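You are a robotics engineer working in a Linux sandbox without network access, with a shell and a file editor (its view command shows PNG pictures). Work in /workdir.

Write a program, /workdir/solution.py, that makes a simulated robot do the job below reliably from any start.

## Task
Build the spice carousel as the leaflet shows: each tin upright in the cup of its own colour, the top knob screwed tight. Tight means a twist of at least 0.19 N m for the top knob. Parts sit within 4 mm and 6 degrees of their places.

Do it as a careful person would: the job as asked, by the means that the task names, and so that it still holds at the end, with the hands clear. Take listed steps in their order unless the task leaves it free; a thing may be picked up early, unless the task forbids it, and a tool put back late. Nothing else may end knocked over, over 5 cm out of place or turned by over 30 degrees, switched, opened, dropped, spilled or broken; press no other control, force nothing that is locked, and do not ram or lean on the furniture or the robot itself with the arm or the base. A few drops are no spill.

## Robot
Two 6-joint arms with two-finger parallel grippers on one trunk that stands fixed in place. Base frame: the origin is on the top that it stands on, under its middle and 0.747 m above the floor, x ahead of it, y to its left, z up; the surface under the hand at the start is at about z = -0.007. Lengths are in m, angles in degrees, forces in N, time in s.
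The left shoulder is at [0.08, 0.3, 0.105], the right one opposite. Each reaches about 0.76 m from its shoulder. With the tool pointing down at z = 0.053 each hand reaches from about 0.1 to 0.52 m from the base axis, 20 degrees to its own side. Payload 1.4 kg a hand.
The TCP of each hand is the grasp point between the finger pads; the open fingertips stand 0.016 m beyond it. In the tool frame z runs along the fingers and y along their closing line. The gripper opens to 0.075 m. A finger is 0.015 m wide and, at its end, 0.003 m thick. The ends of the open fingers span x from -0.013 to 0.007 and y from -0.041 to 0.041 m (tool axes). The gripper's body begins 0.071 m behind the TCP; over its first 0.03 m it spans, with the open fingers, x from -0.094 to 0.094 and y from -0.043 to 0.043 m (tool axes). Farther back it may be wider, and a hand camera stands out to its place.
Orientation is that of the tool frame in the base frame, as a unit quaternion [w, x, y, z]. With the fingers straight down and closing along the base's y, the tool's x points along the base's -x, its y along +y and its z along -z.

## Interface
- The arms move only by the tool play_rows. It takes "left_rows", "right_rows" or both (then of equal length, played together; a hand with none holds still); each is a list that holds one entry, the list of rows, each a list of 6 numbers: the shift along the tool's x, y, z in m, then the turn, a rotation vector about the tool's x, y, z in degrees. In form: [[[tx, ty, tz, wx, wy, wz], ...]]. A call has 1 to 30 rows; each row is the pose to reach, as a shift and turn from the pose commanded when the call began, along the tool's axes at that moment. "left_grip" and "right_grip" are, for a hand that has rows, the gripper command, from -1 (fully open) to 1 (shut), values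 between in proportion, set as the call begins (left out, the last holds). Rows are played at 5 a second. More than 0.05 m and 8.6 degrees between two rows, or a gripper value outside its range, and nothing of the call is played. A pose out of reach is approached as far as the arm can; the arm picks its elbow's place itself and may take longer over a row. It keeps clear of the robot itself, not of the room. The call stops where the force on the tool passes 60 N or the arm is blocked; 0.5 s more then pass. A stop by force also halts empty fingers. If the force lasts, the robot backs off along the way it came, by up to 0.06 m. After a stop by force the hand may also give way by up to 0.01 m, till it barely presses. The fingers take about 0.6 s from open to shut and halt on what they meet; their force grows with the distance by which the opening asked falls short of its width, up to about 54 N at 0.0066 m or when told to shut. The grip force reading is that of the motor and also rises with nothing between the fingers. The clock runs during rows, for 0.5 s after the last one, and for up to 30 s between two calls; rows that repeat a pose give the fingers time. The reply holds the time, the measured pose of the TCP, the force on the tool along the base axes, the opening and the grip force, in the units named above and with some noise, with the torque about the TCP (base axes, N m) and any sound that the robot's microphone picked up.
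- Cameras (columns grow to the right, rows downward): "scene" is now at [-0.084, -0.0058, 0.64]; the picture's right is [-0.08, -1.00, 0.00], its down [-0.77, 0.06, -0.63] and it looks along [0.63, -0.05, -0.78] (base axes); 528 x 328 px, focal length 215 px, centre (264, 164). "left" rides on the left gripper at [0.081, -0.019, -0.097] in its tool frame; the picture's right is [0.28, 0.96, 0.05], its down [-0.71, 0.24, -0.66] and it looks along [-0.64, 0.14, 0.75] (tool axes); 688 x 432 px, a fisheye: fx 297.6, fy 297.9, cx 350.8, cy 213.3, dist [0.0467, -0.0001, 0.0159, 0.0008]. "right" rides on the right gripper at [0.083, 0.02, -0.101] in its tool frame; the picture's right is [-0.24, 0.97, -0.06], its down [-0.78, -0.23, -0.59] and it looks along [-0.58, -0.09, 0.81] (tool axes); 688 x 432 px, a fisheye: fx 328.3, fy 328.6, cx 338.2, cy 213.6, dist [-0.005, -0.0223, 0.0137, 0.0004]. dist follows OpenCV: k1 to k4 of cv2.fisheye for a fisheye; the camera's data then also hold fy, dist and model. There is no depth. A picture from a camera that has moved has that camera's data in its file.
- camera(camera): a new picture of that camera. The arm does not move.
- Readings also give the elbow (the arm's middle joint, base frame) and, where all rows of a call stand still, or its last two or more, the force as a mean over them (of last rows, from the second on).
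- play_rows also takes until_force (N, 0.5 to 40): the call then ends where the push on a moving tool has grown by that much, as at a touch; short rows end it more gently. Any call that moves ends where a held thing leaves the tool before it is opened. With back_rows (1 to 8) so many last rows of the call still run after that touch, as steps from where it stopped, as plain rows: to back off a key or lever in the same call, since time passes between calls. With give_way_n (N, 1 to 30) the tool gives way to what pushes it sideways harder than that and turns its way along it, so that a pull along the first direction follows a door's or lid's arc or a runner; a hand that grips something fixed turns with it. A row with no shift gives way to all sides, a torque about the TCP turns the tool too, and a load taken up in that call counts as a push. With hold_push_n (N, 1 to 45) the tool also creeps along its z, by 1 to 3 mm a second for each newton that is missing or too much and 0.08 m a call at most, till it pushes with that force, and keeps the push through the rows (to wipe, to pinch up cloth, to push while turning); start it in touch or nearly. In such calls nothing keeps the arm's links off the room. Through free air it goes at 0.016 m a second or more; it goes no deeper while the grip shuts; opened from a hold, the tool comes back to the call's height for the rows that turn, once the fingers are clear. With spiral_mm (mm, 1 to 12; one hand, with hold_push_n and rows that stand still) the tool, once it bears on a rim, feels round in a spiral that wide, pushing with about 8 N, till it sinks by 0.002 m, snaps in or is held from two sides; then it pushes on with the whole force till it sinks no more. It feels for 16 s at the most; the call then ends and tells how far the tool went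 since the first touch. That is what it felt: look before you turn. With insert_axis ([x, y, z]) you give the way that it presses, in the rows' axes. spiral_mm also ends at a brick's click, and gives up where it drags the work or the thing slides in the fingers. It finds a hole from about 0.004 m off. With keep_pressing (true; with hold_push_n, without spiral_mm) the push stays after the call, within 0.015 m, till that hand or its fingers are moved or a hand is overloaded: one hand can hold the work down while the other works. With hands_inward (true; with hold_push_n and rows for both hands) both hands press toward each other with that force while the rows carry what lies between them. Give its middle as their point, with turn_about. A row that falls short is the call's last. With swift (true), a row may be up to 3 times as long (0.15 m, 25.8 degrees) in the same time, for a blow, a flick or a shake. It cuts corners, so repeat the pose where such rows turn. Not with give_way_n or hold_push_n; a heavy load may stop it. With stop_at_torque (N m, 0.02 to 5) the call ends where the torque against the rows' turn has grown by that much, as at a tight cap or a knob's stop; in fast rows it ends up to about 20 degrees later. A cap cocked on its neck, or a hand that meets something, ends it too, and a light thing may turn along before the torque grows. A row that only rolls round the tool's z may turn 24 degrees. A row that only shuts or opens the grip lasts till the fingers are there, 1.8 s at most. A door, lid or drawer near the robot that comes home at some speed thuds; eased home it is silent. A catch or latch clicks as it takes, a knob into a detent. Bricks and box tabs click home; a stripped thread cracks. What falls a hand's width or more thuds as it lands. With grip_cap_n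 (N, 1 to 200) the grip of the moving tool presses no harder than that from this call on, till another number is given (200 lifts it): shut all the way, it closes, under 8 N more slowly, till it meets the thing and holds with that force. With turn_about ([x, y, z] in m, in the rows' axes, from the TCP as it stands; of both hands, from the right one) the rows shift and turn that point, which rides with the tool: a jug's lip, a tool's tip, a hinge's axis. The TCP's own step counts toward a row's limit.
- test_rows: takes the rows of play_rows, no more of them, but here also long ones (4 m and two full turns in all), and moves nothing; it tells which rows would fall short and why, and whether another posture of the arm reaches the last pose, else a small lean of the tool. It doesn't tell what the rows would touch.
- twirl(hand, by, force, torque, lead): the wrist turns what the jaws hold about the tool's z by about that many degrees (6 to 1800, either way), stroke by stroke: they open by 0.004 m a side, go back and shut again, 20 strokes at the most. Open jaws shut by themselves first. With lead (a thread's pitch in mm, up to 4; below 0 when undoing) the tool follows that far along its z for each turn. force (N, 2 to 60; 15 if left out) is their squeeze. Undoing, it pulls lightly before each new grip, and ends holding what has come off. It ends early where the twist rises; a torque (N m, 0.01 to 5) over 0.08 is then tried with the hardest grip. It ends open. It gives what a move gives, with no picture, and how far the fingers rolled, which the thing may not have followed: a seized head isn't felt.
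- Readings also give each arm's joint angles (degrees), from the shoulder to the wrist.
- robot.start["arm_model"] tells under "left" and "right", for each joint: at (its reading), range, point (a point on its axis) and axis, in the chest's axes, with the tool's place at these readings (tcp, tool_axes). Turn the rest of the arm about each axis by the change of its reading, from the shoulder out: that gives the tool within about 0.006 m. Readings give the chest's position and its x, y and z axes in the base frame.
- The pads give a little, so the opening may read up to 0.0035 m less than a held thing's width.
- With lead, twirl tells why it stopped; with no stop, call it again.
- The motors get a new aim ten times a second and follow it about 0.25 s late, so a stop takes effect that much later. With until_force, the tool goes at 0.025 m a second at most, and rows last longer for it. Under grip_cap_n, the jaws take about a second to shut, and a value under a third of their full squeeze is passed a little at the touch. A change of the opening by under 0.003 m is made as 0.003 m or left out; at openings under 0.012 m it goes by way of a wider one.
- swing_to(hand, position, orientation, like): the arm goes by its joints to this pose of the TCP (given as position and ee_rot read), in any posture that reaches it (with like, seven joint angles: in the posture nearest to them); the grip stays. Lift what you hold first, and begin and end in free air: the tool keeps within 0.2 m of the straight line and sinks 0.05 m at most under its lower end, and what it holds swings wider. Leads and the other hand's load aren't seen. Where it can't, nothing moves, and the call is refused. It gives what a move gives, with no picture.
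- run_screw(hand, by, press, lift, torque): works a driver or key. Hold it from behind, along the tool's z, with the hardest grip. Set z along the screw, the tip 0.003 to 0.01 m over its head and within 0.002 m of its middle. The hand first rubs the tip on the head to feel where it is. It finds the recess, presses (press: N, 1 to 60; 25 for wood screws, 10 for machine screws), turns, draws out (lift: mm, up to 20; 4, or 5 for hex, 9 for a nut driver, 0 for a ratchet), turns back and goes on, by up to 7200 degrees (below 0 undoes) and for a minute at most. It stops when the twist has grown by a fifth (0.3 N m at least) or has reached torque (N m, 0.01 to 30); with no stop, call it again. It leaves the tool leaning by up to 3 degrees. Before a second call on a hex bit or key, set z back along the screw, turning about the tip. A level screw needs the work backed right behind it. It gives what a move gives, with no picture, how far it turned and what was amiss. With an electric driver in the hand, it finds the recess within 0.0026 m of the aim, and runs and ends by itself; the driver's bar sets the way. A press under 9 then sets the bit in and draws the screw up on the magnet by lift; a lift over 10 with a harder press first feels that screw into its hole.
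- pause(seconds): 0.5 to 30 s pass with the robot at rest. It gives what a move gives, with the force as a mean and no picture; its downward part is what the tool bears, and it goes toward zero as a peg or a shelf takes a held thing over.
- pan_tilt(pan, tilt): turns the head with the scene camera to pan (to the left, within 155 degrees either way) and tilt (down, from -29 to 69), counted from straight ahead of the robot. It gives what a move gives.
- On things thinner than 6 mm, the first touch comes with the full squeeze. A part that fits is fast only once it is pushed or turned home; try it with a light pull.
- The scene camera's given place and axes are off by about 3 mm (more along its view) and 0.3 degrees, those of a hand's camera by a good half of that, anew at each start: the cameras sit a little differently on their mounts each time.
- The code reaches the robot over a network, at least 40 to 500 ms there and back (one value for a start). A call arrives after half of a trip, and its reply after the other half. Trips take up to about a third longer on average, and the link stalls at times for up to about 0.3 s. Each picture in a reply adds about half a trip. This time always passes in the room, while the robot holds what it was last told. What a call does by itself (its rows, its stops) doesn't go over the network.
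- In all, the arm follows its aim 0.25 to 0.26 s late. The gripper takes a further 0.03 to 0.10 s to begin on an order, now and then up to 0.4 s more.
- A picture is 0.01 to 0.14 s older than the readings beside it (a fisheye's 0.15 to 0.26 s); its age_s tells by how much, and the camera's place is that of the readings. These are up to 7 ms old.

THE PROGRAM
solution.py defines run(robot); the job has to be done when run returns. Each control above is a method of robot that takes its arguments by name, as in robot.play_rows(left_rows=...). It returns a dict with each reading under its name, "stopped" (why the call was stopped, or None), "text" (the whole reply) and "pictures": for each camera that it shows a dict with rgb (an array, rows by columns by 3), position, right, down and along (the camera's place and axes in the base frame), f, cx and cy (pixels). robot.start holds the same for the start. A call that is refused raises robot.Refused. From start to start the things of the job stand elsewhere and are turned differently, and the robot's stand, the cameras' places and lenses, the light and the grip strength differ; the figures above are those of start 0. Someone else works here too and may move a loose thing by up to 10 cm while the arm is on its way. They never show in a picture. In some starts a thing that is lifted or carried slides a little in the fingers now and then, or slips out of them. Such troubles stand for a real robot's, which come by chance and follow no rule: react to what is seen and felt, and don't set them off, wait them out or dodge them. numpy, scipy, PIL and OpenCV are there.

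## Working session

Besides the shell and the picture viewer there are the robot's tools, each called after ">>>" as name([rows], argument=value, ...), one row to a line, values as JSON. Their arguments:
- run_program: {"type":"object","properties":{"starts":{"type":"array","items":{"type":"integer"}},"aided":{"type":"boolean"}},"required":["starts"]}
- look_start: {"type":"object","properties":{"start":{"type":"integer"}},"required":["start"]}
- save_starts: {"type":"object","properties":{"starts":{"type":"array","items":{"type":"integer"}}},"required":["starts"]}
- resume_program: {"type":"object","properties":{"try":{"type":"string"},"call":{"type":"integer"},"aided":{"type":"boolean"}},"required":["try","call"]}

Start 0 reads:
time: 0.0
left_position: [0.392, 0.2966, 0.1174]
left_ee_rot: [-0.016, -0.001, 1.0, -0.002]
left_ft_force: [-0.2, -0.6, 0.0]
left_torque: [0.01, 0.01, -0.01]
left_gripper_width: 0.075
left_gripper_force: 0.0
left_joint angles: [0.4, 25.0, 0.0, 76.0, 80.8, 89.8, 0.5]
left_elbow: [0.1917, 0.2989, 0.3441]
right_position: [0.3965, -0.297, 0.1214]
right_ee_rot: [-0.014, 0.0, 1.0, 0.003]
right_ft_force: [-0.7, 0.3, 1.2]
right_torque: [0.0, -0.02, 0.03]
right_gripper_width: 0.075
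right_gripper_force: 0.1
right_joint angles: [0.4, 26.0, 0.0, 73.8, 81.9, 89.7, 0.4]
right_elbow: [0.196, -0.299, 0.3419]
chest position: [0.0, 0.0001, 0.1049]
chest axes: [[1.0, 0.0, 0.0], [0.0, 1.0, 0.0], [0.0, 0.0, 1.0]]
head pan, tilt: [-4.4, 50.9]
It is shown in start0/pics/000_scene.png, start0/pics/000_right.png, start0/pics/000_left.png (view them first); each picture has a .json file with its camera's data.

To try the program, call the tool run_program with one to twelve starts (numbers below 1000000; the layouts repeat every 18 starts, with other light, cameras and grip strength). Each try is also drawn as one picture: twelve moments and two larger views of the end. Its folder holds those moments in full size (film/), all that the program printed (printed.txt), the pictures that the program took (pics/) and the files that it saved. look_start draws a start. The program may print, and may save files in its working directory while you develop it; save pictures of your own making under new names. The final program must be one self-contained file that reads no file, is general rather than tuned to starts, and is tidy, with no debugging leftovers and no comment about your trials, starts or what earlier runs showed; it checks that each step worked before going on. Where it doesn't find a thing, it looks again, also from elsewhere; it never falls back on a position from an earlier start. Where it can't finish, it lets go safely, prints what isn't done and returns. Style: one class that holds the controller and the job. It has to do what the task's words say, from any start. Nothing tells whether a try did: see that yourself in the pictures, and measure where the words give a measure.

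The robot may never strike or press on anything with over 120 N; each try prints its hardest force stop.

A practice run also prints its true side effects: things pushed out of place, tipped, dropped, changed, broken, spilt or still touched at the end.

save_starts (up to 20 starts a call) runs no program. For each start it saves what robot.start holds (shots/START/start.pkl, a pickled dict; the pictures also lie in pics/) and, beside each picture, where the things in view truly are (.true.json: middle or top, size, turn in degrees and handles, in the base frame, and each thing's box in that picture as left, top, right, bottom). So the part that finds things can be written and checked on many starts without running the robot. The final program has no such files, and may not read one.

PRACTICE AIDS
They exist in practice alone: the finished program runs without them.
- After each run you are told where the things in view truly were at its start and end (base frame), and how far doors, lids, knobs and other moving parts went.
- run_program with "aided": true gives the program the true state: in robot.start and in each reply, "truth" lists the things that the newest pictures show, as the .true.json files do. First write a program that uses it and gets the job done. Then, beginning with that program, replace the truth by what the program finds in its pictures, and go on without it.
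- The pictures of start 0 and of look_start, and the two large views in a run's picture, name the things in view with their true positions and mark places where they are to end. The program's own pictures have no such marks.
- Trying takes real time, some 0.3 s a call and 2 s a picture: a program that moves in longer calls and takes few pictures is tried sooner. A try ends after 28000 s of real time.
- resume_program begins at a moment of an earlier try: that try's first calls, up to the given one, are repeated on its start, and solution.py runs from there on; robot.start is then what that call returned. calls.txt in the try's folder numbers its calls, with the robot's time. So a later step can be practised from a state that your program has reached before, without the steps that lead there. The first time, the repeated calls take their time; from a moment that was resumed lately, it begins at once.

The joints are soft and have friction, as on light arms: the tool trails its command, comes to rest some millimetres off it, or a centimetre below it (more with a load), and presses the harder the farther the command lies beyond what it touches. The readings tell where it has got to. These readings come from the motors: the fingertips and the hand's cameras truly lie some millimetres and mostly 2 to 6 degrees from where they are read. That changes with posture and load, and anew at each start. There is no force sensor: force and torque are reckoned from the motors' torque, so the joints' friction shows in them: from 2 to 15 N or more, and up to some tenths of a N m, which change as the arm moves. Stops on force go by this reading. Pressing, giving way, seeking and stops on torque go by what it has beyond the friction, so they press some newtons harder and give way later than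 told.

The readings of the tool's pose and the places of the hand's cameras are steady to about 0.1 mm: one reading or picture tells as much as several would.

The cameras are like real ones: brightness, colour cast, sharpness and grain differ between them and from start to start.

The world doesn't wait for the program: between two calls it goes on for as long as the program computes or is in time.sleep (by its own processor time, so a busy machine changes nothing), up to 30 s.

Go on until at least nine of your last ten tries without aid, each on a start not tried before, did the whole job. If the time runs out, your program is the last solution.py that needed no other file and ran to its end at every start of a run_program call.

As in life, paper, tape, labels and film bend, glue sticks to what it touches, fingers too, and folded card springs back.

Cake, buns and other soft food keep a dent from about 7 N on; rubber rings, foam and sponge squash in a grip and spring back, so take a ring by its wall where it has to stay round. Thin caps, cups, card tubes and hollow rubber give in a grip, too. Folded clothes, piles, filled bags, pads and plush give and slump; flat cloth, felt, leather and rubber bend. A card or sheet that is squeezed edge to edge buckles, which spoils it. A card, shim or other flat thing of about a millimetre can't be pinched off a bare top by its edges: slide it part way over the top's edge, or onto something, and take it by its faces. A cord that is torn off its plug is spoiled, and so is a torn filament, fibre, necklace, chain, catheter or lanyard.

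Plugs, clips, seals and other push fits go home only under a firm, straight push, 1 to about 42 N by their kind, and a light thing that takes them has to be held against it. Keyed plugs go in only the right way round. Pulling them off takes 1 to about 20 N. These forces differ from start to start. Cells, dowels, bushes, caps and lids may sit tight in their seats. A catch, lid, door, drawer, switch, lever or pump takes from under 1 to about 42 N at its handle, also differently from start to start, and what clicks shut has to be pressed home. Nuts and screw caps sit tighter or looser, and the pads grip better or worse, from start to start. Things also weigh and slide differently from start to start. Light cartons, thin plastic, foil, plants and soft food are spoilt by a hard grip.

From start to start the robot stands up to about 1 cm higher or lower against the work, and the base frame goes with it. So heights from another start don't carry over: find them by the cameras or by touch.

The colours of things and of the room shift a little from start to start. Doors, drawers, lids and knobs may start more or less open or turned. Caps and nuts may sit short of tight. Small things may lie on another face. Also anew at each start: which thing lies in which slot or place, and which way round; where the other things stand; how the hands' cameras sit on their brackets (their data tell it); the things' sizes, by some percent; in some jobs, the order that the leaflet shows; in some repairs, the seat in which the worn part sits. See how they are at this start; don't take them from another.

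```bash
cd /workdir; ls -laR . | head -50; cat start0/pics/*.json; nproc; free -g; python3 -c "import cv2, scipy, numpy; print(cv2.__version__, scipy.__version__, numpy.__version__)"
```

```text
.:
total 16
drwxr-xr-x  4 agent agent 4096 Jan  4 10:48 .
drwxr-xr-x 22 root  root  4096 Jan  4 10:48 ..
drwxr-xr-x  2 agent agent 4096 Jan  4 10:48 pics
drwxr-xr-x  3 agent agent 4096 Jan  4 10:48 start0

./pics:
total 8
drwxr-xr-x 2 agent agent 4096 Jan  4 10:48 .
drwxr-xr-x 4 agent agent 4096 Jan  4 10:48 ..

./start0:
total 12
drwxr-xr-x 3 agent agent 4096 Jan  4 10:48 .
drwxr-xr-x 4 agent agent 4096 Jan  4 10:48 ..
drwxr-xr-x 2 agent agent 4096 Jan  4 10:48 pics

./start0/pics:
total 1048
drwxr-xr-x 2 agent agent   4096 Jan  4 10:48 .
drwxr-xr-x 3 agent agent   4096 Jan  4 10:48 ..
-rw-r--r-- 1 agent agent    275 Jan  1  1970 000_left.json
-rw-r--r-- 1 agent agent 425365 Jan  1  1970 000_left.png
-rw-r--r-- 1 agent agent    275 Jan  1  1970 000_right.json
-rw-r--r-- 1 agent agent 368750 Jan  1  1970 000_right.png
-rw-r--r-- 1 agent agent    195 Jan  1  1970 000_scene.json
-rw-r--r-- 1 agent agent 250991 Jan  1  1970 000_scene.png
{"position": [0.3148, 0.2778, 0.2165], "right": [-0.2799, 0.9587, -0.0491], "down": [0.7359, 0.2472, 0.6304], "along": [0.6165, 0.1403, -0.7747], "f": 297.6, "cx": 350.8, "cy": 213.3, "fy": 297.9, "dist": [0.0467, -0.0001, 0.0159, 0.0008], "model": "fisheye", "age_s": 0.178}{"position": [0.3184, -0.2764, 0.2246], "right": [0.2432, 0.968, 0.0615], "down": [0.7926, -0.2349, 0.5628], "along": [0.5592, -0.0881, -0.8244], "f": 328.3, "cx": 338.2, "cy": 213.6, "fy": 328.6, "dist": [-0.005, -0.0223, 0.0137, 0.0004], "model": "fisheye", "age_s": 0.157}{"position": [-0.084, -0.0058, 0.64], "right": [-0.076, -0.9971, 0.0], "down": [-0.7734, 0.059, -0.6312],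 "along": [0.6294, -0.048, -0.7756], "f": 214.8, "cx": 264.0, "cy": 164.0, "age_s": 0.029}2
               total        used        free      shared  buff/cache   available
Mem:               3           0           3           0           0           3
Swap:              0           0           0
4.12.0 1.16.1 2.3.5
```

View /workdir/start0/pics/000_scene.png

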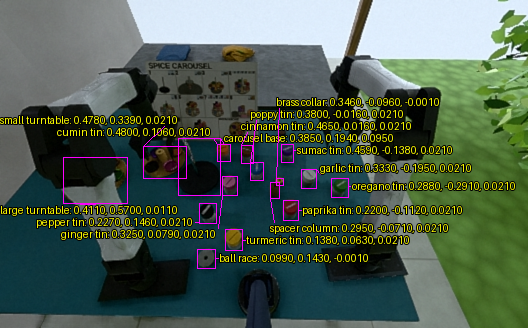

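View /workdir/start0/pics/000_right.png

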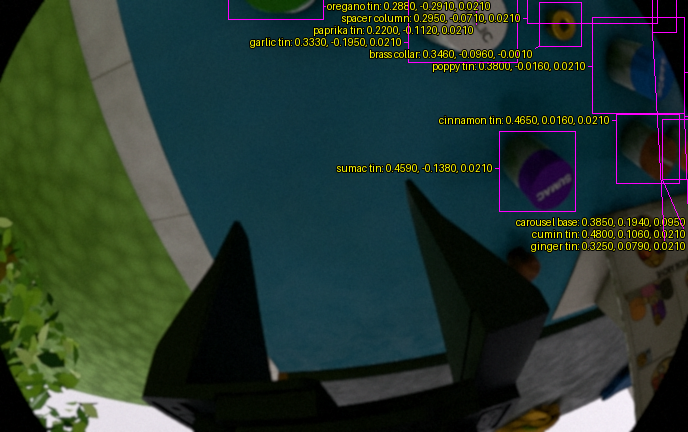

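View /workdir/start0/pics/000_left.png

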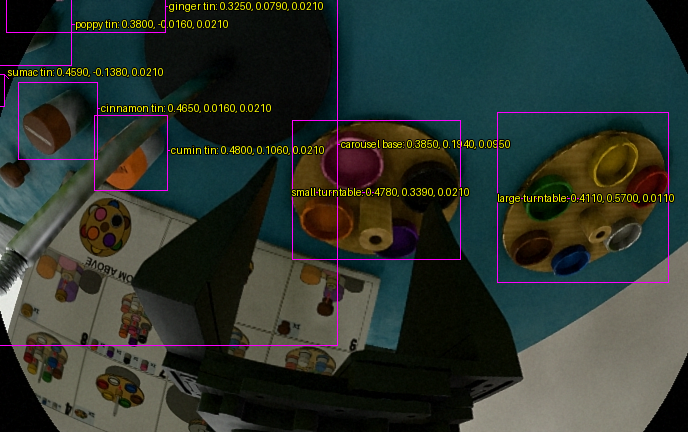

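>>> save_starts(starts=[0,1,2,3,4,5,6,7,8,9,10,11,12,13,14,15,16,17])

```text
shots/0: start.pkl, pics/000_scene.true.json, pics/000_right.true.json, pics/000_left.true.json
shots/1: start.pkl, pics/000_scene.true.json, pics/000_right.true.json, pics/000_left.true.json
shots/2: start.pkl, pics/000_scene.true.json, pics/000_right.true.json, pics/000_left.true.json
shots/3: start.pkl, pics/000_scene.true.json, pics/000_right.true.json, pics/000_left.true.json
shots/4: start.pkl, pics/000_scene.true.json, pics/000_right.true.json, pics/000_left.true.json
shots/5: start.pkl, pics/000_scene.true.json, pics/000_right.true.json, pics/000_left.true.json
shots/6: start.pkl, pics/000_scene.true.json, pics/000_right.true.json, pics/000_left.true.json
shots/7: start.pkl, pics/000_scene.true.json, pics/000_right.true.json, pics/000_left.true.json
shots/8: start.pkl, pics/000_scene.true.json, pics/000_right.true.json, pics/000_left.true.json
shots/9: start.pkl, pics/000_scene.true.json, pics/000_right.true.json, pics/000_left.true.json
shots/10: start.pkl, pics/000_scene.true.json, pics/000_right.true.json, pics/000_left.true.json
shots/11: start.pkl, pics/000_scene.true.json, pics/000_right.true.json, pics/000_left.true.json
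shots/12: start.pkl, pics/000_scene.true.json, pics/000_right.true.json, pics/000_left.true.json
shots/13: start.pkl, pics/000_scene.true.json, pics/000_right.true.json, pics/000_left.true.json
shots/14: start.pkl, pics/000_scene.true.json, pics/000_right.true.json, pics/000_left.true.json
shots/15: start.pkl, pics/000_scene.true.json, pics/000_right.true.json, pics/000_left.true.json
shots/16: start.pkl, pics/000_scene.true.json, pics/000_right.true.json, pics/000_left.true.json
shots/17: start.pkl, pics/000_scene.true.json, pics/000_right.true.json, pics/000_left.true.json
```

>>> look_start(start=1)

```text
time: 0.0
left_position: [0.396, 0.2959, 0.1165]
left_ee_rot: [-0.01, 0.0, 1.0, -0.003]
left_ft_force: [-0.5, -0.9, 0.3]
left_torque: [0.04, -0.04, -0.01]
left_gripper_width: 0.0751
left_gripper_force: 0.0
left_joint angles: [0.5, 25.2, 0.0, 75.8, 80.0, 89.7, 0.4]
left_elbow: [0.1931, 0.2989, 0.3439]
right_position: [0.3963, -0.2967, 0.1213]
right_ee_rot: [-0.015, 0.001, 1.0, 0.002]
right_ft_force: [-0.4, -0.5, -1.0]
right_torque: [0.0, 0.0, 0.01]
right_gripper_width: 0.0751
right_gripper_force: 0.0
right_joint angles: [0.4, 26.0, 0.0, 73.7, 82.0, 89.8, 0.5]
right_elbow: [0.196, -0.299, 0.3419]
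chest position: [-0.0001, 0.0, 0.105]
chest axes: [[1.0, 0.0, 0.0], [0.0, 1.0, 0.0], [0.0, 0.0, 1.0]]
head pan, tilt: [14.3, 52.2]
pictures: runs/002_start1/pics/000_scene.png, runs/002_start1/pics/000_right.png, runs/002_start1/pics/000_left.png
```

```bash
cd /workdir; ls -R shots/0 runs; cat shots/0/pics/000_scene.true.json; echo; cat shots/0/pics/000_left.true.json; python3 -c "
import pickle
d=pickle.load(open('shots/0/start.pkl','rb'))
for k,v in d.items():
    if k=='pictures':
        for c,p in v.items(): print(c,{a:(b if a!='rgb' else b.shape) for a,b in p.items()})
    else: print(k,repr(v))
"
```

```text
runs:
002_start1

runs/002_start1:
pics

runs/002_start1/pics:
000_left.json
000_left.png
000_right.json
000_right.png
000_scene.json
000_scene.png

shots/0:
pics
start.pkl

shots/0/pics:
000_left.json
000_left.png
000_left.true.json
000_right.json
000_right.png
000_right.true.json
000_scene.json
000_scene.png
000_scene.true.json
{"time_s": 0.0, "things": [{"name": "carousel base", "centre": [0.385, 0.194, 0.095], "size": [0.149, 0.149, 0.203], "yaw": -108.0, "tilt": 0, "foot_top_z": [-0.007, 0.197], "box": [178, 138, 220, 195]}, {"name": "ball race", "centre": [0.099, 0.143, -0.001], "size": [0.048, 0.045, 0.012], "yaw": -8.0, "tilt": 0, "foot_top_z": [-0.007, 0.005], "box": [197, 249, 215, 268]}, {"name": "paprika tin", "centre": [0.22, -0.112, 0.021], "size": [0.044, 0.044, 0.055], "yaw": 116.0, "tilt": 0, "foot_top_z": [-0.007, 0.048], "box": [283, 200, 298, 220]}, {"name": "turmeric tin", "centre": [0.138, 0.063, 0.021], "size": [0.044, 0.044, 0.055], "yaw": 134.0, "tilt": 0, "foot_top_z": [-0.007, 0.048], "box": [225, 229, 242, 250]}, {"name": "oregano tin", "centre": [0.288, -0.291, 0.021], "size": [0.044, 0.044, 0.055], "yaw": -60.0, "tilt": 0, "foot_top_z":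 [-0.007, 0.048], "box": [331, 178, 348, 197]}, {"name": "cinnamon tin", "centre": [0.465, 0.016, 0.021], "size": [0.044, 0.044, 0.055], "yaw": 67.0, "tilt": 0, "foot_top_z": [-0.007, 0.048], "box": [241, 145, 253, 163]}, {"name": "poppy tin", "centre": [0.38, -0.016, 0.021], "size": [0.044, 0.044, 0.055], "yaw": 176.0, "tilt": 0, "foot_top_z": [-0.007, 0.048], "box": [250, 162, 263, 180]}, {"name": "garlic tin", "centre": [0.333, -0.195, 0.021], "size": [0.044, 0.044, 0.055], "yaw": 26.0, "tilt": 0, "foot_top_z": [-0.007, 0.048], "box": [301, 169, 316, 188]}, {"name": "large turntable", "centre": [0.411, 0.57, 0.011], "size": [0.207, 0.207, 0.036], "yaw": 119.0, "tilt": 0, "foot_top_z": [-0.007, 0.029], "box": [63, 157, 127, 203]}, {"name": "cumin tin", "centre": [0.48, 0.106, 0.021], "size": [0.044, 0.044, 0.055], "yaw": 108.0, "tilt": 0, "foot_top_z": [-0.007, 0.048], "box": [217, 144, 230, 161]}, {"name": "sumac tin", "centre": [0.459, -0.138, 0.021], "size": [0.044, 0.044, 0.055], "yaw": -69.0, "tilt": 0, "foot_top_z": [-0.007, 0.048], "box": [281, 144, 293, 162]}, {"name": "pepper tin", "centre": [0.227, 0.146, 0.021], "size": [0.044, 0.044, 0.055], "yaw": 146.0, "tilt": 0, "foot_top_z": [-0.007, 0.048], "box": [199, 203, 216, 223]}, {"name": "ginger tin", "centre": [0.325, 0.079, 0.021], "size": [0.044, 0.044, 0.055], "yaw": 144.0, "tilt": 0, "foot_top_z": [-0.007, 0.048], "box": [222, 176, 237, 195]}, {"name": "small turntable", "centre": [0.478, 0.339, 0.021], "size": [0.159, 0.159, 0.056], "yaw": -92.0, "tilt": 0, "foot_top_z": [-0.007, 0.049], "box": [143, 146, 186, 178]}, {"name": "spacer column", "centre": [0.295, -0.071, 0.021], "size": [0.03, 0.028, 0.056], "yaw": 151.0, "tilt": 0, "foot_top_z": [-0.007, 0.049], "box": [270, 182, 279, 198]}, {"name": "brass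 collar", "centre": [0.346, -0.096, -0.001], "size": [0.024, 0.023, 0.012], "yaw": 178.0, "tilt": 0, "foot_top_z": [-0.007, 0.005], "box": [276, 178, 283, 185]}]}
{"time_s": 0.0, "things": [{"name": "carousel base", "centre": [0.385, 0.194, 0.095], "size": [0.149, 0.149, 0.203], "yaw": -108.0, "tilt": 0, "foot_top_z": [-0.007, 0.197], "box": [-14, -57, 337, 345]}, {"name": "ball race", "centre": [0.099, 0.143, -0.001], "size": [0.048, 0.045, 0.012], "yaw": -8.0, "tilt": 0, "foot_top_z": [-0.007, 0.005]}, {"name": "paprika tin", "centre": [0.22, -0.112, 0.021], "size": [0.044, 0.044, 0.055], "yaw": 116.0, "tilt": 0, "foot_top_z": [-0.007, 0.048]}, {"name": "turmeric tin", "centre": [0.138, 0.063, 0.021], "size": [0.044, 0.044, 0.055], "yaw": 134.0, "tilt": 0, "foot_top_z": [-0.007, 0.048]}, {"name": "oregano tin", "centre": [0.288, -0.291, 0.021], "size": [0.044, 0.044, 0.055], "yaw": -60.0, "tilt": 0, "foot_top_z": [-0.007, 0.048]}, {"name": "cinnamon tin", "centre": [0.465, 0.016, 0.021], "size": [0.044, 0.044, 0.055], "yaw": 67.0, "tilt": 0, "foot_top_z": [-0.007, 0.048], "box": [18, 82, 97, 159]}, {"name": "poppy tin", "centre": [0.38, -0.016, 0.021], "size": [0.044, 0.044, 0.055], "yaw": 176.0, "tilt": 0, "foot_top_z": [-0.007, 0.048], "box": [-3, -22, 71, 65]}, {"name": "garlic tin", "centre": [0.333, -0.195, 0.021], "size": [0.044, 0.044, 0.055], "yaw": 26.0, "tilt": 0, "foot_top_z": [-0.007, 0.048]}, {"name": "large turntable", "centre": [0.411, 0.57, 0.011], "size": [0.207, 0.207, 0.036], "yaw": 119.0, "tilt": 0, "foot_top_z": [-0.007, 0.029], "box": [497, 112, 668, 282]}, {"name": "cumin tin", "centre": [0.48, 0.106, 0.021], "size": [0.044, 0.044, 0.055], "yaw": 108.0, "tilt": 0, "foot_top_z": [-0.007, 0.048], "box": [94, 115, 167, 190]}, {"name": "sumac tin", "centre":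 [0.459, -0.138, 0.021], "size": [0.044, 0.044, 0.055], "yaw": -69.0, "tilt": 0, "foot_top_z": [-0.007, 0.048], "box": [-10, 74, 4, 106]}, {"name": "pepper tin", "centre": [0.227, 0.146, 0.021], "size": [0.044, 0.044, 0.055], "yaw": 146.0, "tilt": 0, "foot_top_z": [-0.007, 0.048]}, {"name": "ginger tin", "centre": [0.325, 0.079, 0.021], "size": [0.044, 0.044, 0.055], "yaw": 144.0, "tilt": 0, "foot_top_z": [-0.007, 0.048], "box": [6, -118, 165, 32]}, {"name": "small turntable", "centre": [0.478, 0.339, 0.021], "size": [0.159, 0.159, 0.056], "yaw": -92.0, "tilt": 0, "foot_top_z": [-0.007, 0.049], "box": [292, 120, 460, 259]}, {"name": "spacer column", "centre": [0.295, -0.071, 0.021], "size": [0.03, 0.028, 0.056], "yaw": 151.0, "tilt": 0, "foot_top_z": [-0.007, 0.049]}, {"name": "brass collar", "centre": [0.346, -0.096, -0.001], "size": [0.024, 0.023, 0.012], "yaw": 178.0, "tilt": 0, "foot_top_z": [-0.007, 0.005]}]}stopped None
text 'time: 0.0\nleft_position: [0.392, 0.2966, 0.1174]\nleft_ee_rot: [-0.016, -0.001, 1.0, -0.002]\nleft_ft_force: [-0.2, -0.6, 0.0]\nleft_torque: [0.01, 0.01, -0.01]\nleft_gripper_width: 0.075\nleft_gripper_force: 0.0\nleft_joint angles: [0.4, 25.0, 0.0, 76.0, 80.8, 89.8, 0.5]\nleft_elbow: [0.1917, 0.2989, 0.3441]\nright_position: [0.3965, -0.297, 0.1214]\nright_ee_rot: [-0.014, 0.0, 1.0, 0.003]\nright_ft_force: [-0.7, 0.3, 1.2]\nright_torque: [0.0, -0.02, 0.03]\nright_gripper_width: 0.075\nright_gripper_force: 0.1\nright_joint angles: [0.4, 26.0, 0.0, 73.8, 81.9, 89.7, 0.4]\nright_elbow: [0.196, -0.299, 0.3419]\nchest position: [0.0, 0.0001, 0.1049]\nchest axes: [[1.0, 0.0, 0.0], [0.0, 1.0, 0.0], [0.0, 0.0, 1.0]]\nhead pan, tilt: [-4.4, 50.9]'
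time 0.0
left_position [0.392, 0.2966, 0.1174]
left_ee_rot [-0.016, -0.001, 1.0, -0.002]
left_ft_force [-0.2, -0.6, 0.0]
left_torque [0.01, 0.01, -0.01]
left_gripper_width 0.075
left_gripper_force 0.0
left_joint angles [0.4, 25.0, 0.0, 76.0, 80.8, 89.8, 0.5]
left_elbow [0.1917, 0.2989, 0.3441]
right_position [0.3965, -0.297, 0.1214]
right_ee_rot [-0.014, 0.0, 1.0, 0.003]
right_ft_force [-0.7, 0.3, 1.2]
right_torque [0.0, -0.02, 0.03]
right_gripper_width 0.075
right_gripper_force 0.1
right_joint angles [0.4, 26.0, 0.0, 73.8, 81.9, 89.7, 0.4]
right_elbow [0.196, -0.299, 0.3419]
chest position [0.0, 0.0001, 0.1049]
chest axes [[1.0, 0.0, 0.0], [0.0, 1.0, 0.0], [0.0, 0.0, 1.0]]
head pan, tilt [-4.4, 50.9]
scene {'position': array([-0.084 , -0.0058,  0.64  ]), 'right': array([-0.076 , -0.9971,  0.    ]), 'down': array([-0.7734,  0.059 , -0.6312]), 'along': array([ 0.6294, -0.048 , -0.7756]), 'f': 214.8, 'cx': 264.0, 'cy': 164.0, 'age_s': 0.029, 'rgb': (328, 528, 3)}
right {'position': array([ 0.3184, -0.2764,  0.2246]), 'right': array([0.2432, 0.968 , 0.0615]), 'down': array([ 0.7926, -0.2349,  0.5628]), 'along': array([ 0.5592, -0.0881, -0.8244]), 'f': 328.3, 'cx': 338.2, 'cy': 213.6, 'fy': 328.6, 'dist': array([-0.005 , -0.0223,  0.0137,  0.0004]), 'model': 'fisheye', 'age_s': 0.157, 'rgb': (432, 688, 3)}
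left {'position': array([0.3148, 0.2778, 0.2165]), 'right': array([-0.2799,  0.9587, -0.0491]), 'down': array([0.7359, 0.2472, 0.6304]), 'along': array([ 0.6165,  0.1403, -0.7747]), 'f': 297.6, 'cx': 350.8, 'cy': 213.3, 'fy': 297.9, 'dist': array([ 0.0467, -0.0001,  0.0159,  0.0008]), 'model': 'fisheye', 'age_s': 0.178, 'rgb': (432, 688, 3)}
arm_model {'left': {'at': [0.4, 25.03, 0.0, 76.01, 80.76, 89.77, 0.46], 'range': [[-148.0, 173.0], [-88.0, 118.0], [0.0, 0.0], [2.0, 175.0], [-88.0, 88.0], [2.0, 178.0], [-118.0, 118.0]], 'point': [[0.06, 0.3, -0.0409], [0.08, 0.2998, 0.0], [0.08, 0.2998, 0.0], [0.1917, 0.299, 0.2392], [0.4437, 0.2973, 0.2512], [0.4808, 0.297, 0.176], [0.4402, 0.2972, 0.1419]], 'axis': [[0.0, 0.0, -1.0], [0.007, 1.0, 0.0], [0.0, 0.0, 0.0], [0.007, 1.0, 0.0], [0.007, 1.0, 0.0], [0.9995, -0.007, -0.0314], [0.0314, 0.0038, 0.9995]], 'slides': [False, False, False, False, False, False, False], 'tcp': [0.3921, 0.2966, 0.0124], 'tool_axes': [[-0.9995, -0.0009, 0.0314], [-0.001, 1.0, -0.0038], [-0.0314, -0.0038, -0.9995]]}, 'right': {'at': [0.36, 25.95, 0.0, 73.76, 81.85, 89.74, 0.36], 'range': [[-148.0, 173.0], [-88.0, 118.0], [0.0, 0.0], [2.0, 175.0], [-88.0, 88.0], [2.0, 178.0], [-118.0, 118.0]], 'point': [[0.06, -0.3, -0.0409], [0.08, -0.2999, 0.0], [0.08, -0.2999, 0.0], [0.1955, -0.2991, 0.2374], [0.4471, -0.2976, 0.2552], [0.4846, -0.2974, 0.1802], [0.4442, -0.2974, 0.146]], 'axis': [[0.0, 0.0, 1.0], [-0.0062, 1.0, 0.0], [0.0, 0.0, 0.0], [-0.0062, 1.0, 0.0], [-0.0062, 1.0, 0.0], [-0.9996, -0.0062, 0.0273], [-0.0273, 0.0044, -0.9996]], 'slides': [False, False, False, False, False, False, False], 'tcp': [0.3966, -0.2969, 0.0162], 'tool_axes': [[-0.9996, 0.0001, 0.0273], [0.0002, 1.0, 0.0044], [-0.0273, 0.0044, -0.9996]]}}
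```

View /workdir/runs/002_start1/pics/000_scene.png

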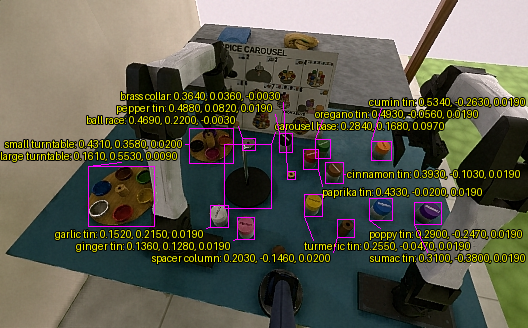

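```bash
cd /workdir; cat > lay.py <<'E'
import json,glob,numpy as np
import cv2
allt={}
for s in range(18):
    th={}
    for f in glob.glob(f'shots/{s}/pics/*.true.json'):
        for t in json.load(open(f))['things']: th[t['name']]=t
    allt[s]=th
names=sorted({n for s in allt for n in allt[s]})
print(names)
for n in names:
    if 'tin' in n and n!='cumin tin': continue
    print(n)
    for s in allt:
        t=allt[s].get(n)
        if t: print('  ',s,t['centre'],t['size'],t['yaw'],t['tilt'],t['foot_top_z'],{k:v for k,v in t.items() if k not in('name','centre','size','yaw','tilt','foot_top_z','box')})
S=300
ims=[]
for s in allt:
    im=np.full((260,480,3),255,np.uint8)
    P=lambda x,y:(int(240-y*S),int(230-x*S))
    for y in(.3,-.3): cv2.circle(im,P(.06,y),10,(0,0,0),-1)
    for n,t in allt[s].items():
        c=(0,0,255) if 'tin' in n else (255,0,0)
        cv2.circle(im,P(*t['centre'][:2]),int(t['size'][0]/2*S),c,1)
        cv2.putText(im,n[:3],P(*t['centre'][:2]),0,.35,(0,0,0))
    cv2.putText(im,str(s),(5,20),0,.6,(0,0,0)); cv2.rectangle(im,(0,0),(479,259),(0,0,0))
    ims.append(im)
cv2.imwrite('pics/lay.png',np.vstack([np.hstack(ims[i:i+3]) for i in range(0,18,3)]))
E
python3 lay.py
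```

```text
['ball race', 'brass collar', 'carousel base', 'cinnamon tin', 'cumin tin', 'garlic tin', 'ginger tin', 'large turntable', 'oregano tin', 'paprika tin', 'pepper tin', 'poppy tin', 'small turntable', 'spacer column', 'sumac tin', 'top knob', 'turmeric tin']
ball race
   0 [0.099, 0.143, -0.001] [0.048, 0.045, 0.012] -8.0 0 [-0.007, 0.005] {}
   1 [0.469, 0.22, -0.003] [0.05, 0.048, 0.013] -26.0 0 [-0.01, 0.003] {}
   3 [0.359, 0.007, 0.002] [0.046, 0.043, 0.011] -15.0 0 [-0.004, 0.007] {}
   4 [0.191, 0.282, 0.004] [0.046, 0.044, 0.011] 55.0 0 [-0.002, 0.01] {}
   5 [0.482, 0.056, 0.0] [0.048, 0.045, 0.012] -156.0 0 [-0.006, 0.006] {}
   6 [0.509, 0.23, 0.004] [0.047, 0.045, 0.012] 105.0 0 [-0.002, 0.01] {}
   7 [0.458, 0.27, 0.006] [0.051, 0.048, 0.013] -95.0 0 [0.0, 0.012] {}
   8 [0.452, 0.187, 0.005] [0.049, 0.047, 0.012] -53.0 0 [-0.001, 0.011] {}
   9 [0.284, 0.365, 0.006] [0.05, 0.048, 0.013] 13.0 0 [0.0, 0.012] {}
   10 [0.51, -0.114, -0.002] [0.049, 0.047, 0.012] 57.0 0 [-0.008, 0.004] {}
   11 [0.513, 0.041, -0.003] [0.047, 0.045, 0.012] 137.0 0 [-0.009, 0.003] {}
   12 [0.393, -0.251, 0.004] [0.048, 0.046, 0.012] -5.0 0 [-0.002, 0.01] {}
   13 [0.219, 0.283, 0.0] [0.045, 0.042, 0.011] 0.0 0 [-0.005, 0.006] {}
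   14 [0.095, 0.171, 0.003] [0.049, 0.047, 0.012] 152.0 0 [-0.003, 0.009] {}
   15 [0.411, 0.178, -0.002] [0.047, 0.045, 0.012] -125.0 0 [-0.008, 0.004] {}
   16 [0.196, 0.317, -0.004] [0.046, 0.044, 0.011] -86.0 0 [-0.01, 0.002] {}
   17 [0.462, 0.069, -0.002] [0.049, 0.047, 0.012] 26.0 0 [-0.008, 0.004] {}
brass collar
   0 [0.346, -0.096, -0.001] [0.024, 0.023, 0.012] 178.0 0 [-0.007, 0.005] {}
   1 [0.364, 0.036, -0.003] [0.025, 0.024, 0.013] -143.0 0 [-0.01, 0.003] {}
   2 [0.464, -0.07, -0.001] [0.024, 0.023, 0.012] -91.0 0 [-0.008, 0.005] {}
   3 [0.21, -0.168, 0.002] [0.023, 0.022, 0.011] 163.0 0 [-0.004, 0.007] {}
   4 [0.429, 0.158, 0.004] [0.023, 0.022, 0.011] -48.0 0 [-0.002, 0.01] {}
   5 [0.312, -0.002, 0.0] [0.024, 0.023, 0.012] 18.0 0 [-0.006, 0.006] {}
   6 [0.34, 0.017, 0.004] [0.024, 0.022, 0.012] 159.0 0 [-0.002, 0.01] {}
   7 [0.355, 0.185, 0.006] [0.025, 0.024, 0.013] 77.0 0 [0.0, 0.012] {}
   8 [0.45, 0.276, 0.005] [0.025, 0.023, 0.012] 64.0 0 [-0.001, 0.011] {}
   9 [0.542, -0.029, 0.006] [0.025, 0.024, 0.013] 103.0 0 [0.0, 0.012] {}
   10 [0.337, -0.206, -0.002] [0.025, 0.023, 0.012] -147.0 0 [-0.008, 0.004] {}
   11 [0.186, -0.049, -0.003] [0.024, 0.023, 0.012] 176.0 0 [-0.009, 0.003] {}
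   12 [0.278, 0.012, 0.004] [0.024, 0.023, 0.012] 174.0 0 [-0.002, 0.01] {}
   13 [0.493, 0.22, 0.0] [0.022, 0.021, 0.011] -65.0 0 [-0.005, 0.006] {}
   14 [0.4, 0.108, 0.003] [0.025, 0.023, 0.012] -166.0 0 [-0.003, 0.009] {}
   15 [0.399, 0.099, -0.002] [0.023, 0.022, 0.012] -178.0 0 [-0.008, 0.004] {}
   16 [0.479, -0.011, -0.004] [0.023, 0.022, 0.011] 17.0 0 [-0.01, 0.002] {}
   17 [0.528, -0.125, -0.002] [0.025, 0.023, 0.012] 36.0 0 [-0.008, 0.004] {}
carousel base
   0 [0.385, 0.194, 0.095] [0.149, 0.149, 0.203] -108.0 0 [-0.007, 0.197] {}
   1 [0.284, 0.168, 0.097] [0.157, 0.157, 0.214] -93.0 0 [-0.01, 0.204] {}
   2 [0.326, 0.165, 0.096] [0.152, 0.152, 0.207] -75.0 0 [-0.008, 0.2] {}
   3 [0.227, 0.171, 0.093] [0.143, 0.143, 0.194] -30.0 0 [-0.004, 0.19] {}
   4 [0.305, 0.115, 0.096] [0.143, 0.143, 0.195] -90.0 0 [-0.002, 0.193] {}
   5 [0.177, 0.093, 0.095] [0.149, 0.149, 0.203] 135.0 0 [-0.006, 0.197] {}
   6 [0.288, 0.184, 0.099] [0.148, 0.148, 0.202] -54.0 0 [-0.002, 0.2] {}
   7 [0.234, 0.164, 0.108] [0.159, 0.159, 0.217] 4.0 0 [0.0, 0.217] {}
   8 [0.324, 0.216, 0.104] [0.154, 0.154, 0.21] -14.0 0 [-0.001, 0.208] {}
   9 [0.263, 0.21, 0.107] [0.157, 0.157, 0.214] -92.0 0 [0.0, 0.213] {}
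   10 [0.17, 0.018, 0.096] [0.153, 0.153, 0.209] -122.0 0 [-0.008, 0.201] {}
   11 [0.272, 0.117, 0.092] [0.148, 0.148, 0.202] -94.0 0 [-0.009, 0.193] {}
   12 [0.291, 0.127, 0.101] [0.151, 0.151, 0.206] -102.0 0 [-0.002, 0.205] {}
   13 [0.336, 0.189, 0.089] [0.139, 0.139, 0.19] -111.0 0 [-0.005, 0.184] {}
   14 [0.276, 0.157, 0.102] [0.154, 0.154, 0.21] -77.0 0 [-0.003, 0.207] {}
   15 [0.241, 0.351, 0.092] [0.147, 0.147, 0.2] -81.0 0 [-0.008, 0.192] {}
   16 [0.312, 0.181, 0.088] [0.143, 0.143, 0.195] -97.0 0 [-0.01, 0.186] {}
   17 [0.171, 0.121, 0.097] [0.153, 0.153, 0.209] 161.0 0 [-0.008, 0.201] {}
cumin tin
   0 [0.48, 0.106, 0.021] [0.044, 0.044, 0.055] 108.0 0 [-0.007, 0.048] {}
   1 [0.534, -0.263, 0.019] [0.046, 0.046, 0.058] 16.0 0 [-0.01, 0.048] {}
   2 [0.111, 0.01, 0.02] [0.045, 0.045, 0.056] -36.0 0 [-0.008, 0.048] {}
   3 [0.366, -0.281, 0.022] [0.042, 0.042, 0.052] 57.0 0 [-0.004, 0.048] {}
   4 [0.471, -0.199, 0.024] [0.042, 0.042, 0.052] -45.0 0 [-0.002, 0.051] {}
   5 [0.549, -0.266, 0.021] [0.044, 0.044, 0.055] 136.0 0 [-0.006, 0.048] {}
   6 [0.113, 0.184, 0.026] [0.043, 0.043, 0.054] -49.0 0 [-0.002, 0.053] {}
   7 [0.161, -0.026, 0.029] [0.047, 0.047, 0.058] 96.0 0 [0.0, 0.058] {}
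   8 [0.347, 0.036, 0.027] [0.045, 0.045, 0.056] 137.0 0 [-0.001, 0.055] {}
   9 [0.31, -0.202, 0.029] [0.046, 0.046, 0.057] 129.0 0 [0.0, 0.057] {}
   10 [0.287, -0.292, 0.02] [0.045, 0.045, 0.056] -170.0 0 [-0.008, 0.048] {}
   11 [0.153, -0.214, 0.018] [0.043, 0.043, 0.054] 52.0 0 [-0.009, 0.045] {}
   12 [0.459, 0.129, 0.026] [0.044, 0.044, 0.056] 56.0 0 [-0.002, 0.054] {}
   13 [0.358, 0.01, 0.02] [0.041, 0.041, 0.051] -110.0 0 [-0.005, 0.046] {}
   14 [0.337, -0.049, 0.025] [0.045, 0.045, 0.057] 176.0 0 [-0.003, 0.053] {}
   15 [0.456, -0.184, 0.019] [0.043, 0.043, 0.054] 60.0 0 [-0.008, 0.046] {}
   16 [0.37, -0.285, 0.017] [0.042, 0.042, 0.053] -139.0 0 [-0.01, 0.043] {}
   17 [0.399, -0.155, 0.02] [0.045, 0.045, 0.056] -33.0 0 [-0.008, 0.048] {}
large turntable
   0 [0.411, 0.57, 0.011] [0.207, 0.207, 0.036] 119.0 0 [-0.007, 0.029] {}
   1 [0.161, 0.553, 0.009] [0.218, 0.218, 0.038] -177.0 0 [-0.01, 0.028] {}
   2 [0.303, 0.607, 0.011] [0.211, 0.211, 0.037] -172.0 0 [-0.008, 0.029] {}
   3 [0.274, 0.438, 0.013] [0.198, 0.198, 0.034] -114.0 0 [-0.004, 0.03] {}
   4 [0.241, 0.54, 0.015] [0.198, 0.198, 0.034] 79.0 0 [-0.002, 0.032] {}
   5 [0.362, 0.428, 0.012] [0.207, 0.207, 0.036] -166.0 0 [-0.006, 0.029] {}
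   6 [0.162, 0.509, 0.016] [0.205, 0.205, 0.035] -120.0 0 [-0.002, 0.034] {}
   7 [0.231, 0.672, 0.019] [0.221, 0.221, 0.038] -150.0 0 [0.0, 0.038] {}
   8 [0.201, 0.583, 0.017] [0.213, 0.213, 0.037] -72.0 0 [-0.001, 0.036] {}
   9 [0.488, 0.615, 0.019] [0.217, 0.217, 0.038] -108.0 0 [0.0, 0.037] {}
   10 [0.248, 0.304, 0.01] [0.212, 0.212, 0.037] 85.0 0 [-0.008, 0.029] {}
   11 [0.212, 0.493, 0.009] [0.205, 0.205, 0.036] 17.0 0 [-0.009, 0.027] {}
   12 [0.32, 0.542, 0.016] [0.21, 0.21, 0.036] -108.0 0 [-0.002, 0.034] {}
   13 [0.478, 0.529, 0.011] [0.193, 0.193, 0.033] 70.0 0 [-0.005, 0.028] {}
   14 [0.225, 0.494, 0.015] [0.214, 0.214, 0.037] 15.0 0 [-0.003, 0.034] {}
   15 [0.376, 0.57, 0.01] [0.203, 0.203, 0.035] 163.0 0 [-0.008, 0.027] {}
   16 [0.156, 0.5, 0.008] [0.199, 0.199, 0.034] -89.0 0 [-0.01, 0.025] {}
   17 [0.207, 0.509, 0.011] [0.212, 0.212, 0.037] 65.0 0 [-0.008, 0.029] {}
small turntable
   0 [0.478, 0.339, 0.021] [0.159, 0.159, 0.056] -92.0 0 [-0.007, 0.049] {}
   1 [0.431, 0.358, 0.02] [0.167, 0.167, 0.059] -107.0 0 [-0.01, 0.049] {}
   2 [0.405, 0.362, 0.021] [0.162, 0.162, 0.057] -77.0 0 [-0.008, 0.049] {}
   3 [0.417, 0.222, 0.023] [0.152, 0.152, 0.053] -84.0 0 [-0.004, 0.049] {}
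   4 [0.425, 0.281, 0.025] [0.153, 0.153, 0.053] -77.0 0 [-0.002, 0.052] {}
   5 [0.438, 0.183, 0.022] [0.159, 0.159, 0.056] -98.0 0 [-0.006, 0.049] {}
   6 [0.422, 0.445, 0.026] [0.158, 0.158, 0.055] 2.0 0 [-0.002, 0.054] {}
   7 [0.398, 0.42, 0.029] [0.17, 0.17, 0.059] -89.0 0 [0.0, 0.059] {}
   8 [0.453, 0.404, 0.027] [0.164, 0.164, 0.057] -75.0 0 [-0.001, 0.056] {}
   9 [0.45, 0.35, 0.029] [0.167, 0.167, 0.058] -92.0 0 [0.0, 0.058] {}
   10 [0.448, 0.014, 0.021] [0.163, 0.163, 0.057] -95.0 0 [-0.008, 0.049] {}
   11 [0.451, 0.345, 0.019] [0.158, 0.158, 0.055] -90.0 0 [-0.009, 0.046] {}
   12 [0.421, 0.326, 0.026] [0.161, 0.161, 0.057] -78.0 0 [-0.002, 0.055] {}
   13 [0.459, 0.319, 0.021] [0.148, 0.148, 0.052] -106.0 0 [-0.005, 0.047] {}
   14 [0.439, 0.417, 0.026] [0.165, 0.165, 0.058] 99.0 0 [-0.003, 0.054] {}
   15 [0.464, 0.31, 0.019] [0.157, 0.157, 0.055] -112.0 0 [-0.008, 0.047] {}
   16 [0.376, 0.41, 0.017] [0.153, 0.153, 0.053] -91.0 0 [-0.01, 0.044] {}
   17 [0.4, 0.24, 0.021] [0.163, 0.163, 0.057] -108.0 0 [-0.008, 0.049] {}
spacer column
   0 [0.295, -0.071, 0.021] [0.03, 0.028, 0.056] 151.0 0 [-0.007, 0.049] {}
   1 [0.203, -0.146, 0.02] [0.031, 0.03, 0.059] 117.0 0 [-0.01, 0.049] {}
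   2 [0.457, -0.192, 0.021] [0.03, 0.029, 0.057] -61.0 0 [-0.008, 0.049] {}
   3 [0.486, -0.099, 0.023] [0.029, 0.027, 0.053] -87.0 0 [-0.004, 0.049] {}
   4 [0.237, -0.179, 0.025] [0.029, 0.027, 0.053] 25.0 0 [-0.002, 0.052] {}
   5 [0.322, -0.09, 0.022] [0.03, 0.028, 0.056] 92.0 0 [-0.006, 0.049] {}
   6 [0.398, -0.081, 0.026] [0.03, 0.028, 0.055] 46.0 0 [-0.002, 0.054] {}
   7 [0.289, -0.152, 0.029] [0.032, 0.03, 0.059] -49.0 0 [0.0, 0.059] {}
   8 [0.356, -0.099, 0.027] [0.031, 0.029, 0.057] 141.0 0 [-0.001, 0.056] {}
   9 [0.28, -0.032, 0.029] [0.031, 0.03, 0.058] 68.0 0 [0.0, 0.058] {}
   10 [0.28, -0.178, 0.021] [0.031, 0.029, 0.057] 15.0 0 [-0.008, 0.049] {}
   11 [0.43, 0.002, 0.019] [0.03, 0.028, 0.055] 100.0 0 [-0.009, 0.046] {}
   12 [0.386, -0.188, 0.026] [0.03, 0.029, 0.057] 160.0 0 [-0.002, 0.055] {}
   13 [0.176, -0.023, 0.021] [0.028, 0.026, 0.052] 30.0 0 [-0.005, 0.047] {}
   14 [0.26, 0.294, 0.026] [0.031, 0.029, 0.058] -38.0 0 [-0.003, 0.054] {}
   15 [0.212, 0.024, 0.019] [0.029, 0.028, 0.055] 120.0 0 [-0.008, 0.047] {}
   16 [0.207, 0.068, 0.017] [0.029, 0.027, 0.053] 132.0 0 [-0.01, 0.044] {}
   17 [0.194, -0.02, 0.021] [0.031, 0.029, 0.057] -120.0 0 [-0.008, 0.049] {}
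top knob
   2 [0.356, -0.169, 0.01] [0.037, 0.037, 0.034] -63.0 0 [-0.008, 0.027] {}
   10 [0.41, -0.138, 0.009] [0.037, 0.037, 0.035] 148.0 0 [-0.008, 0.027] {}
```

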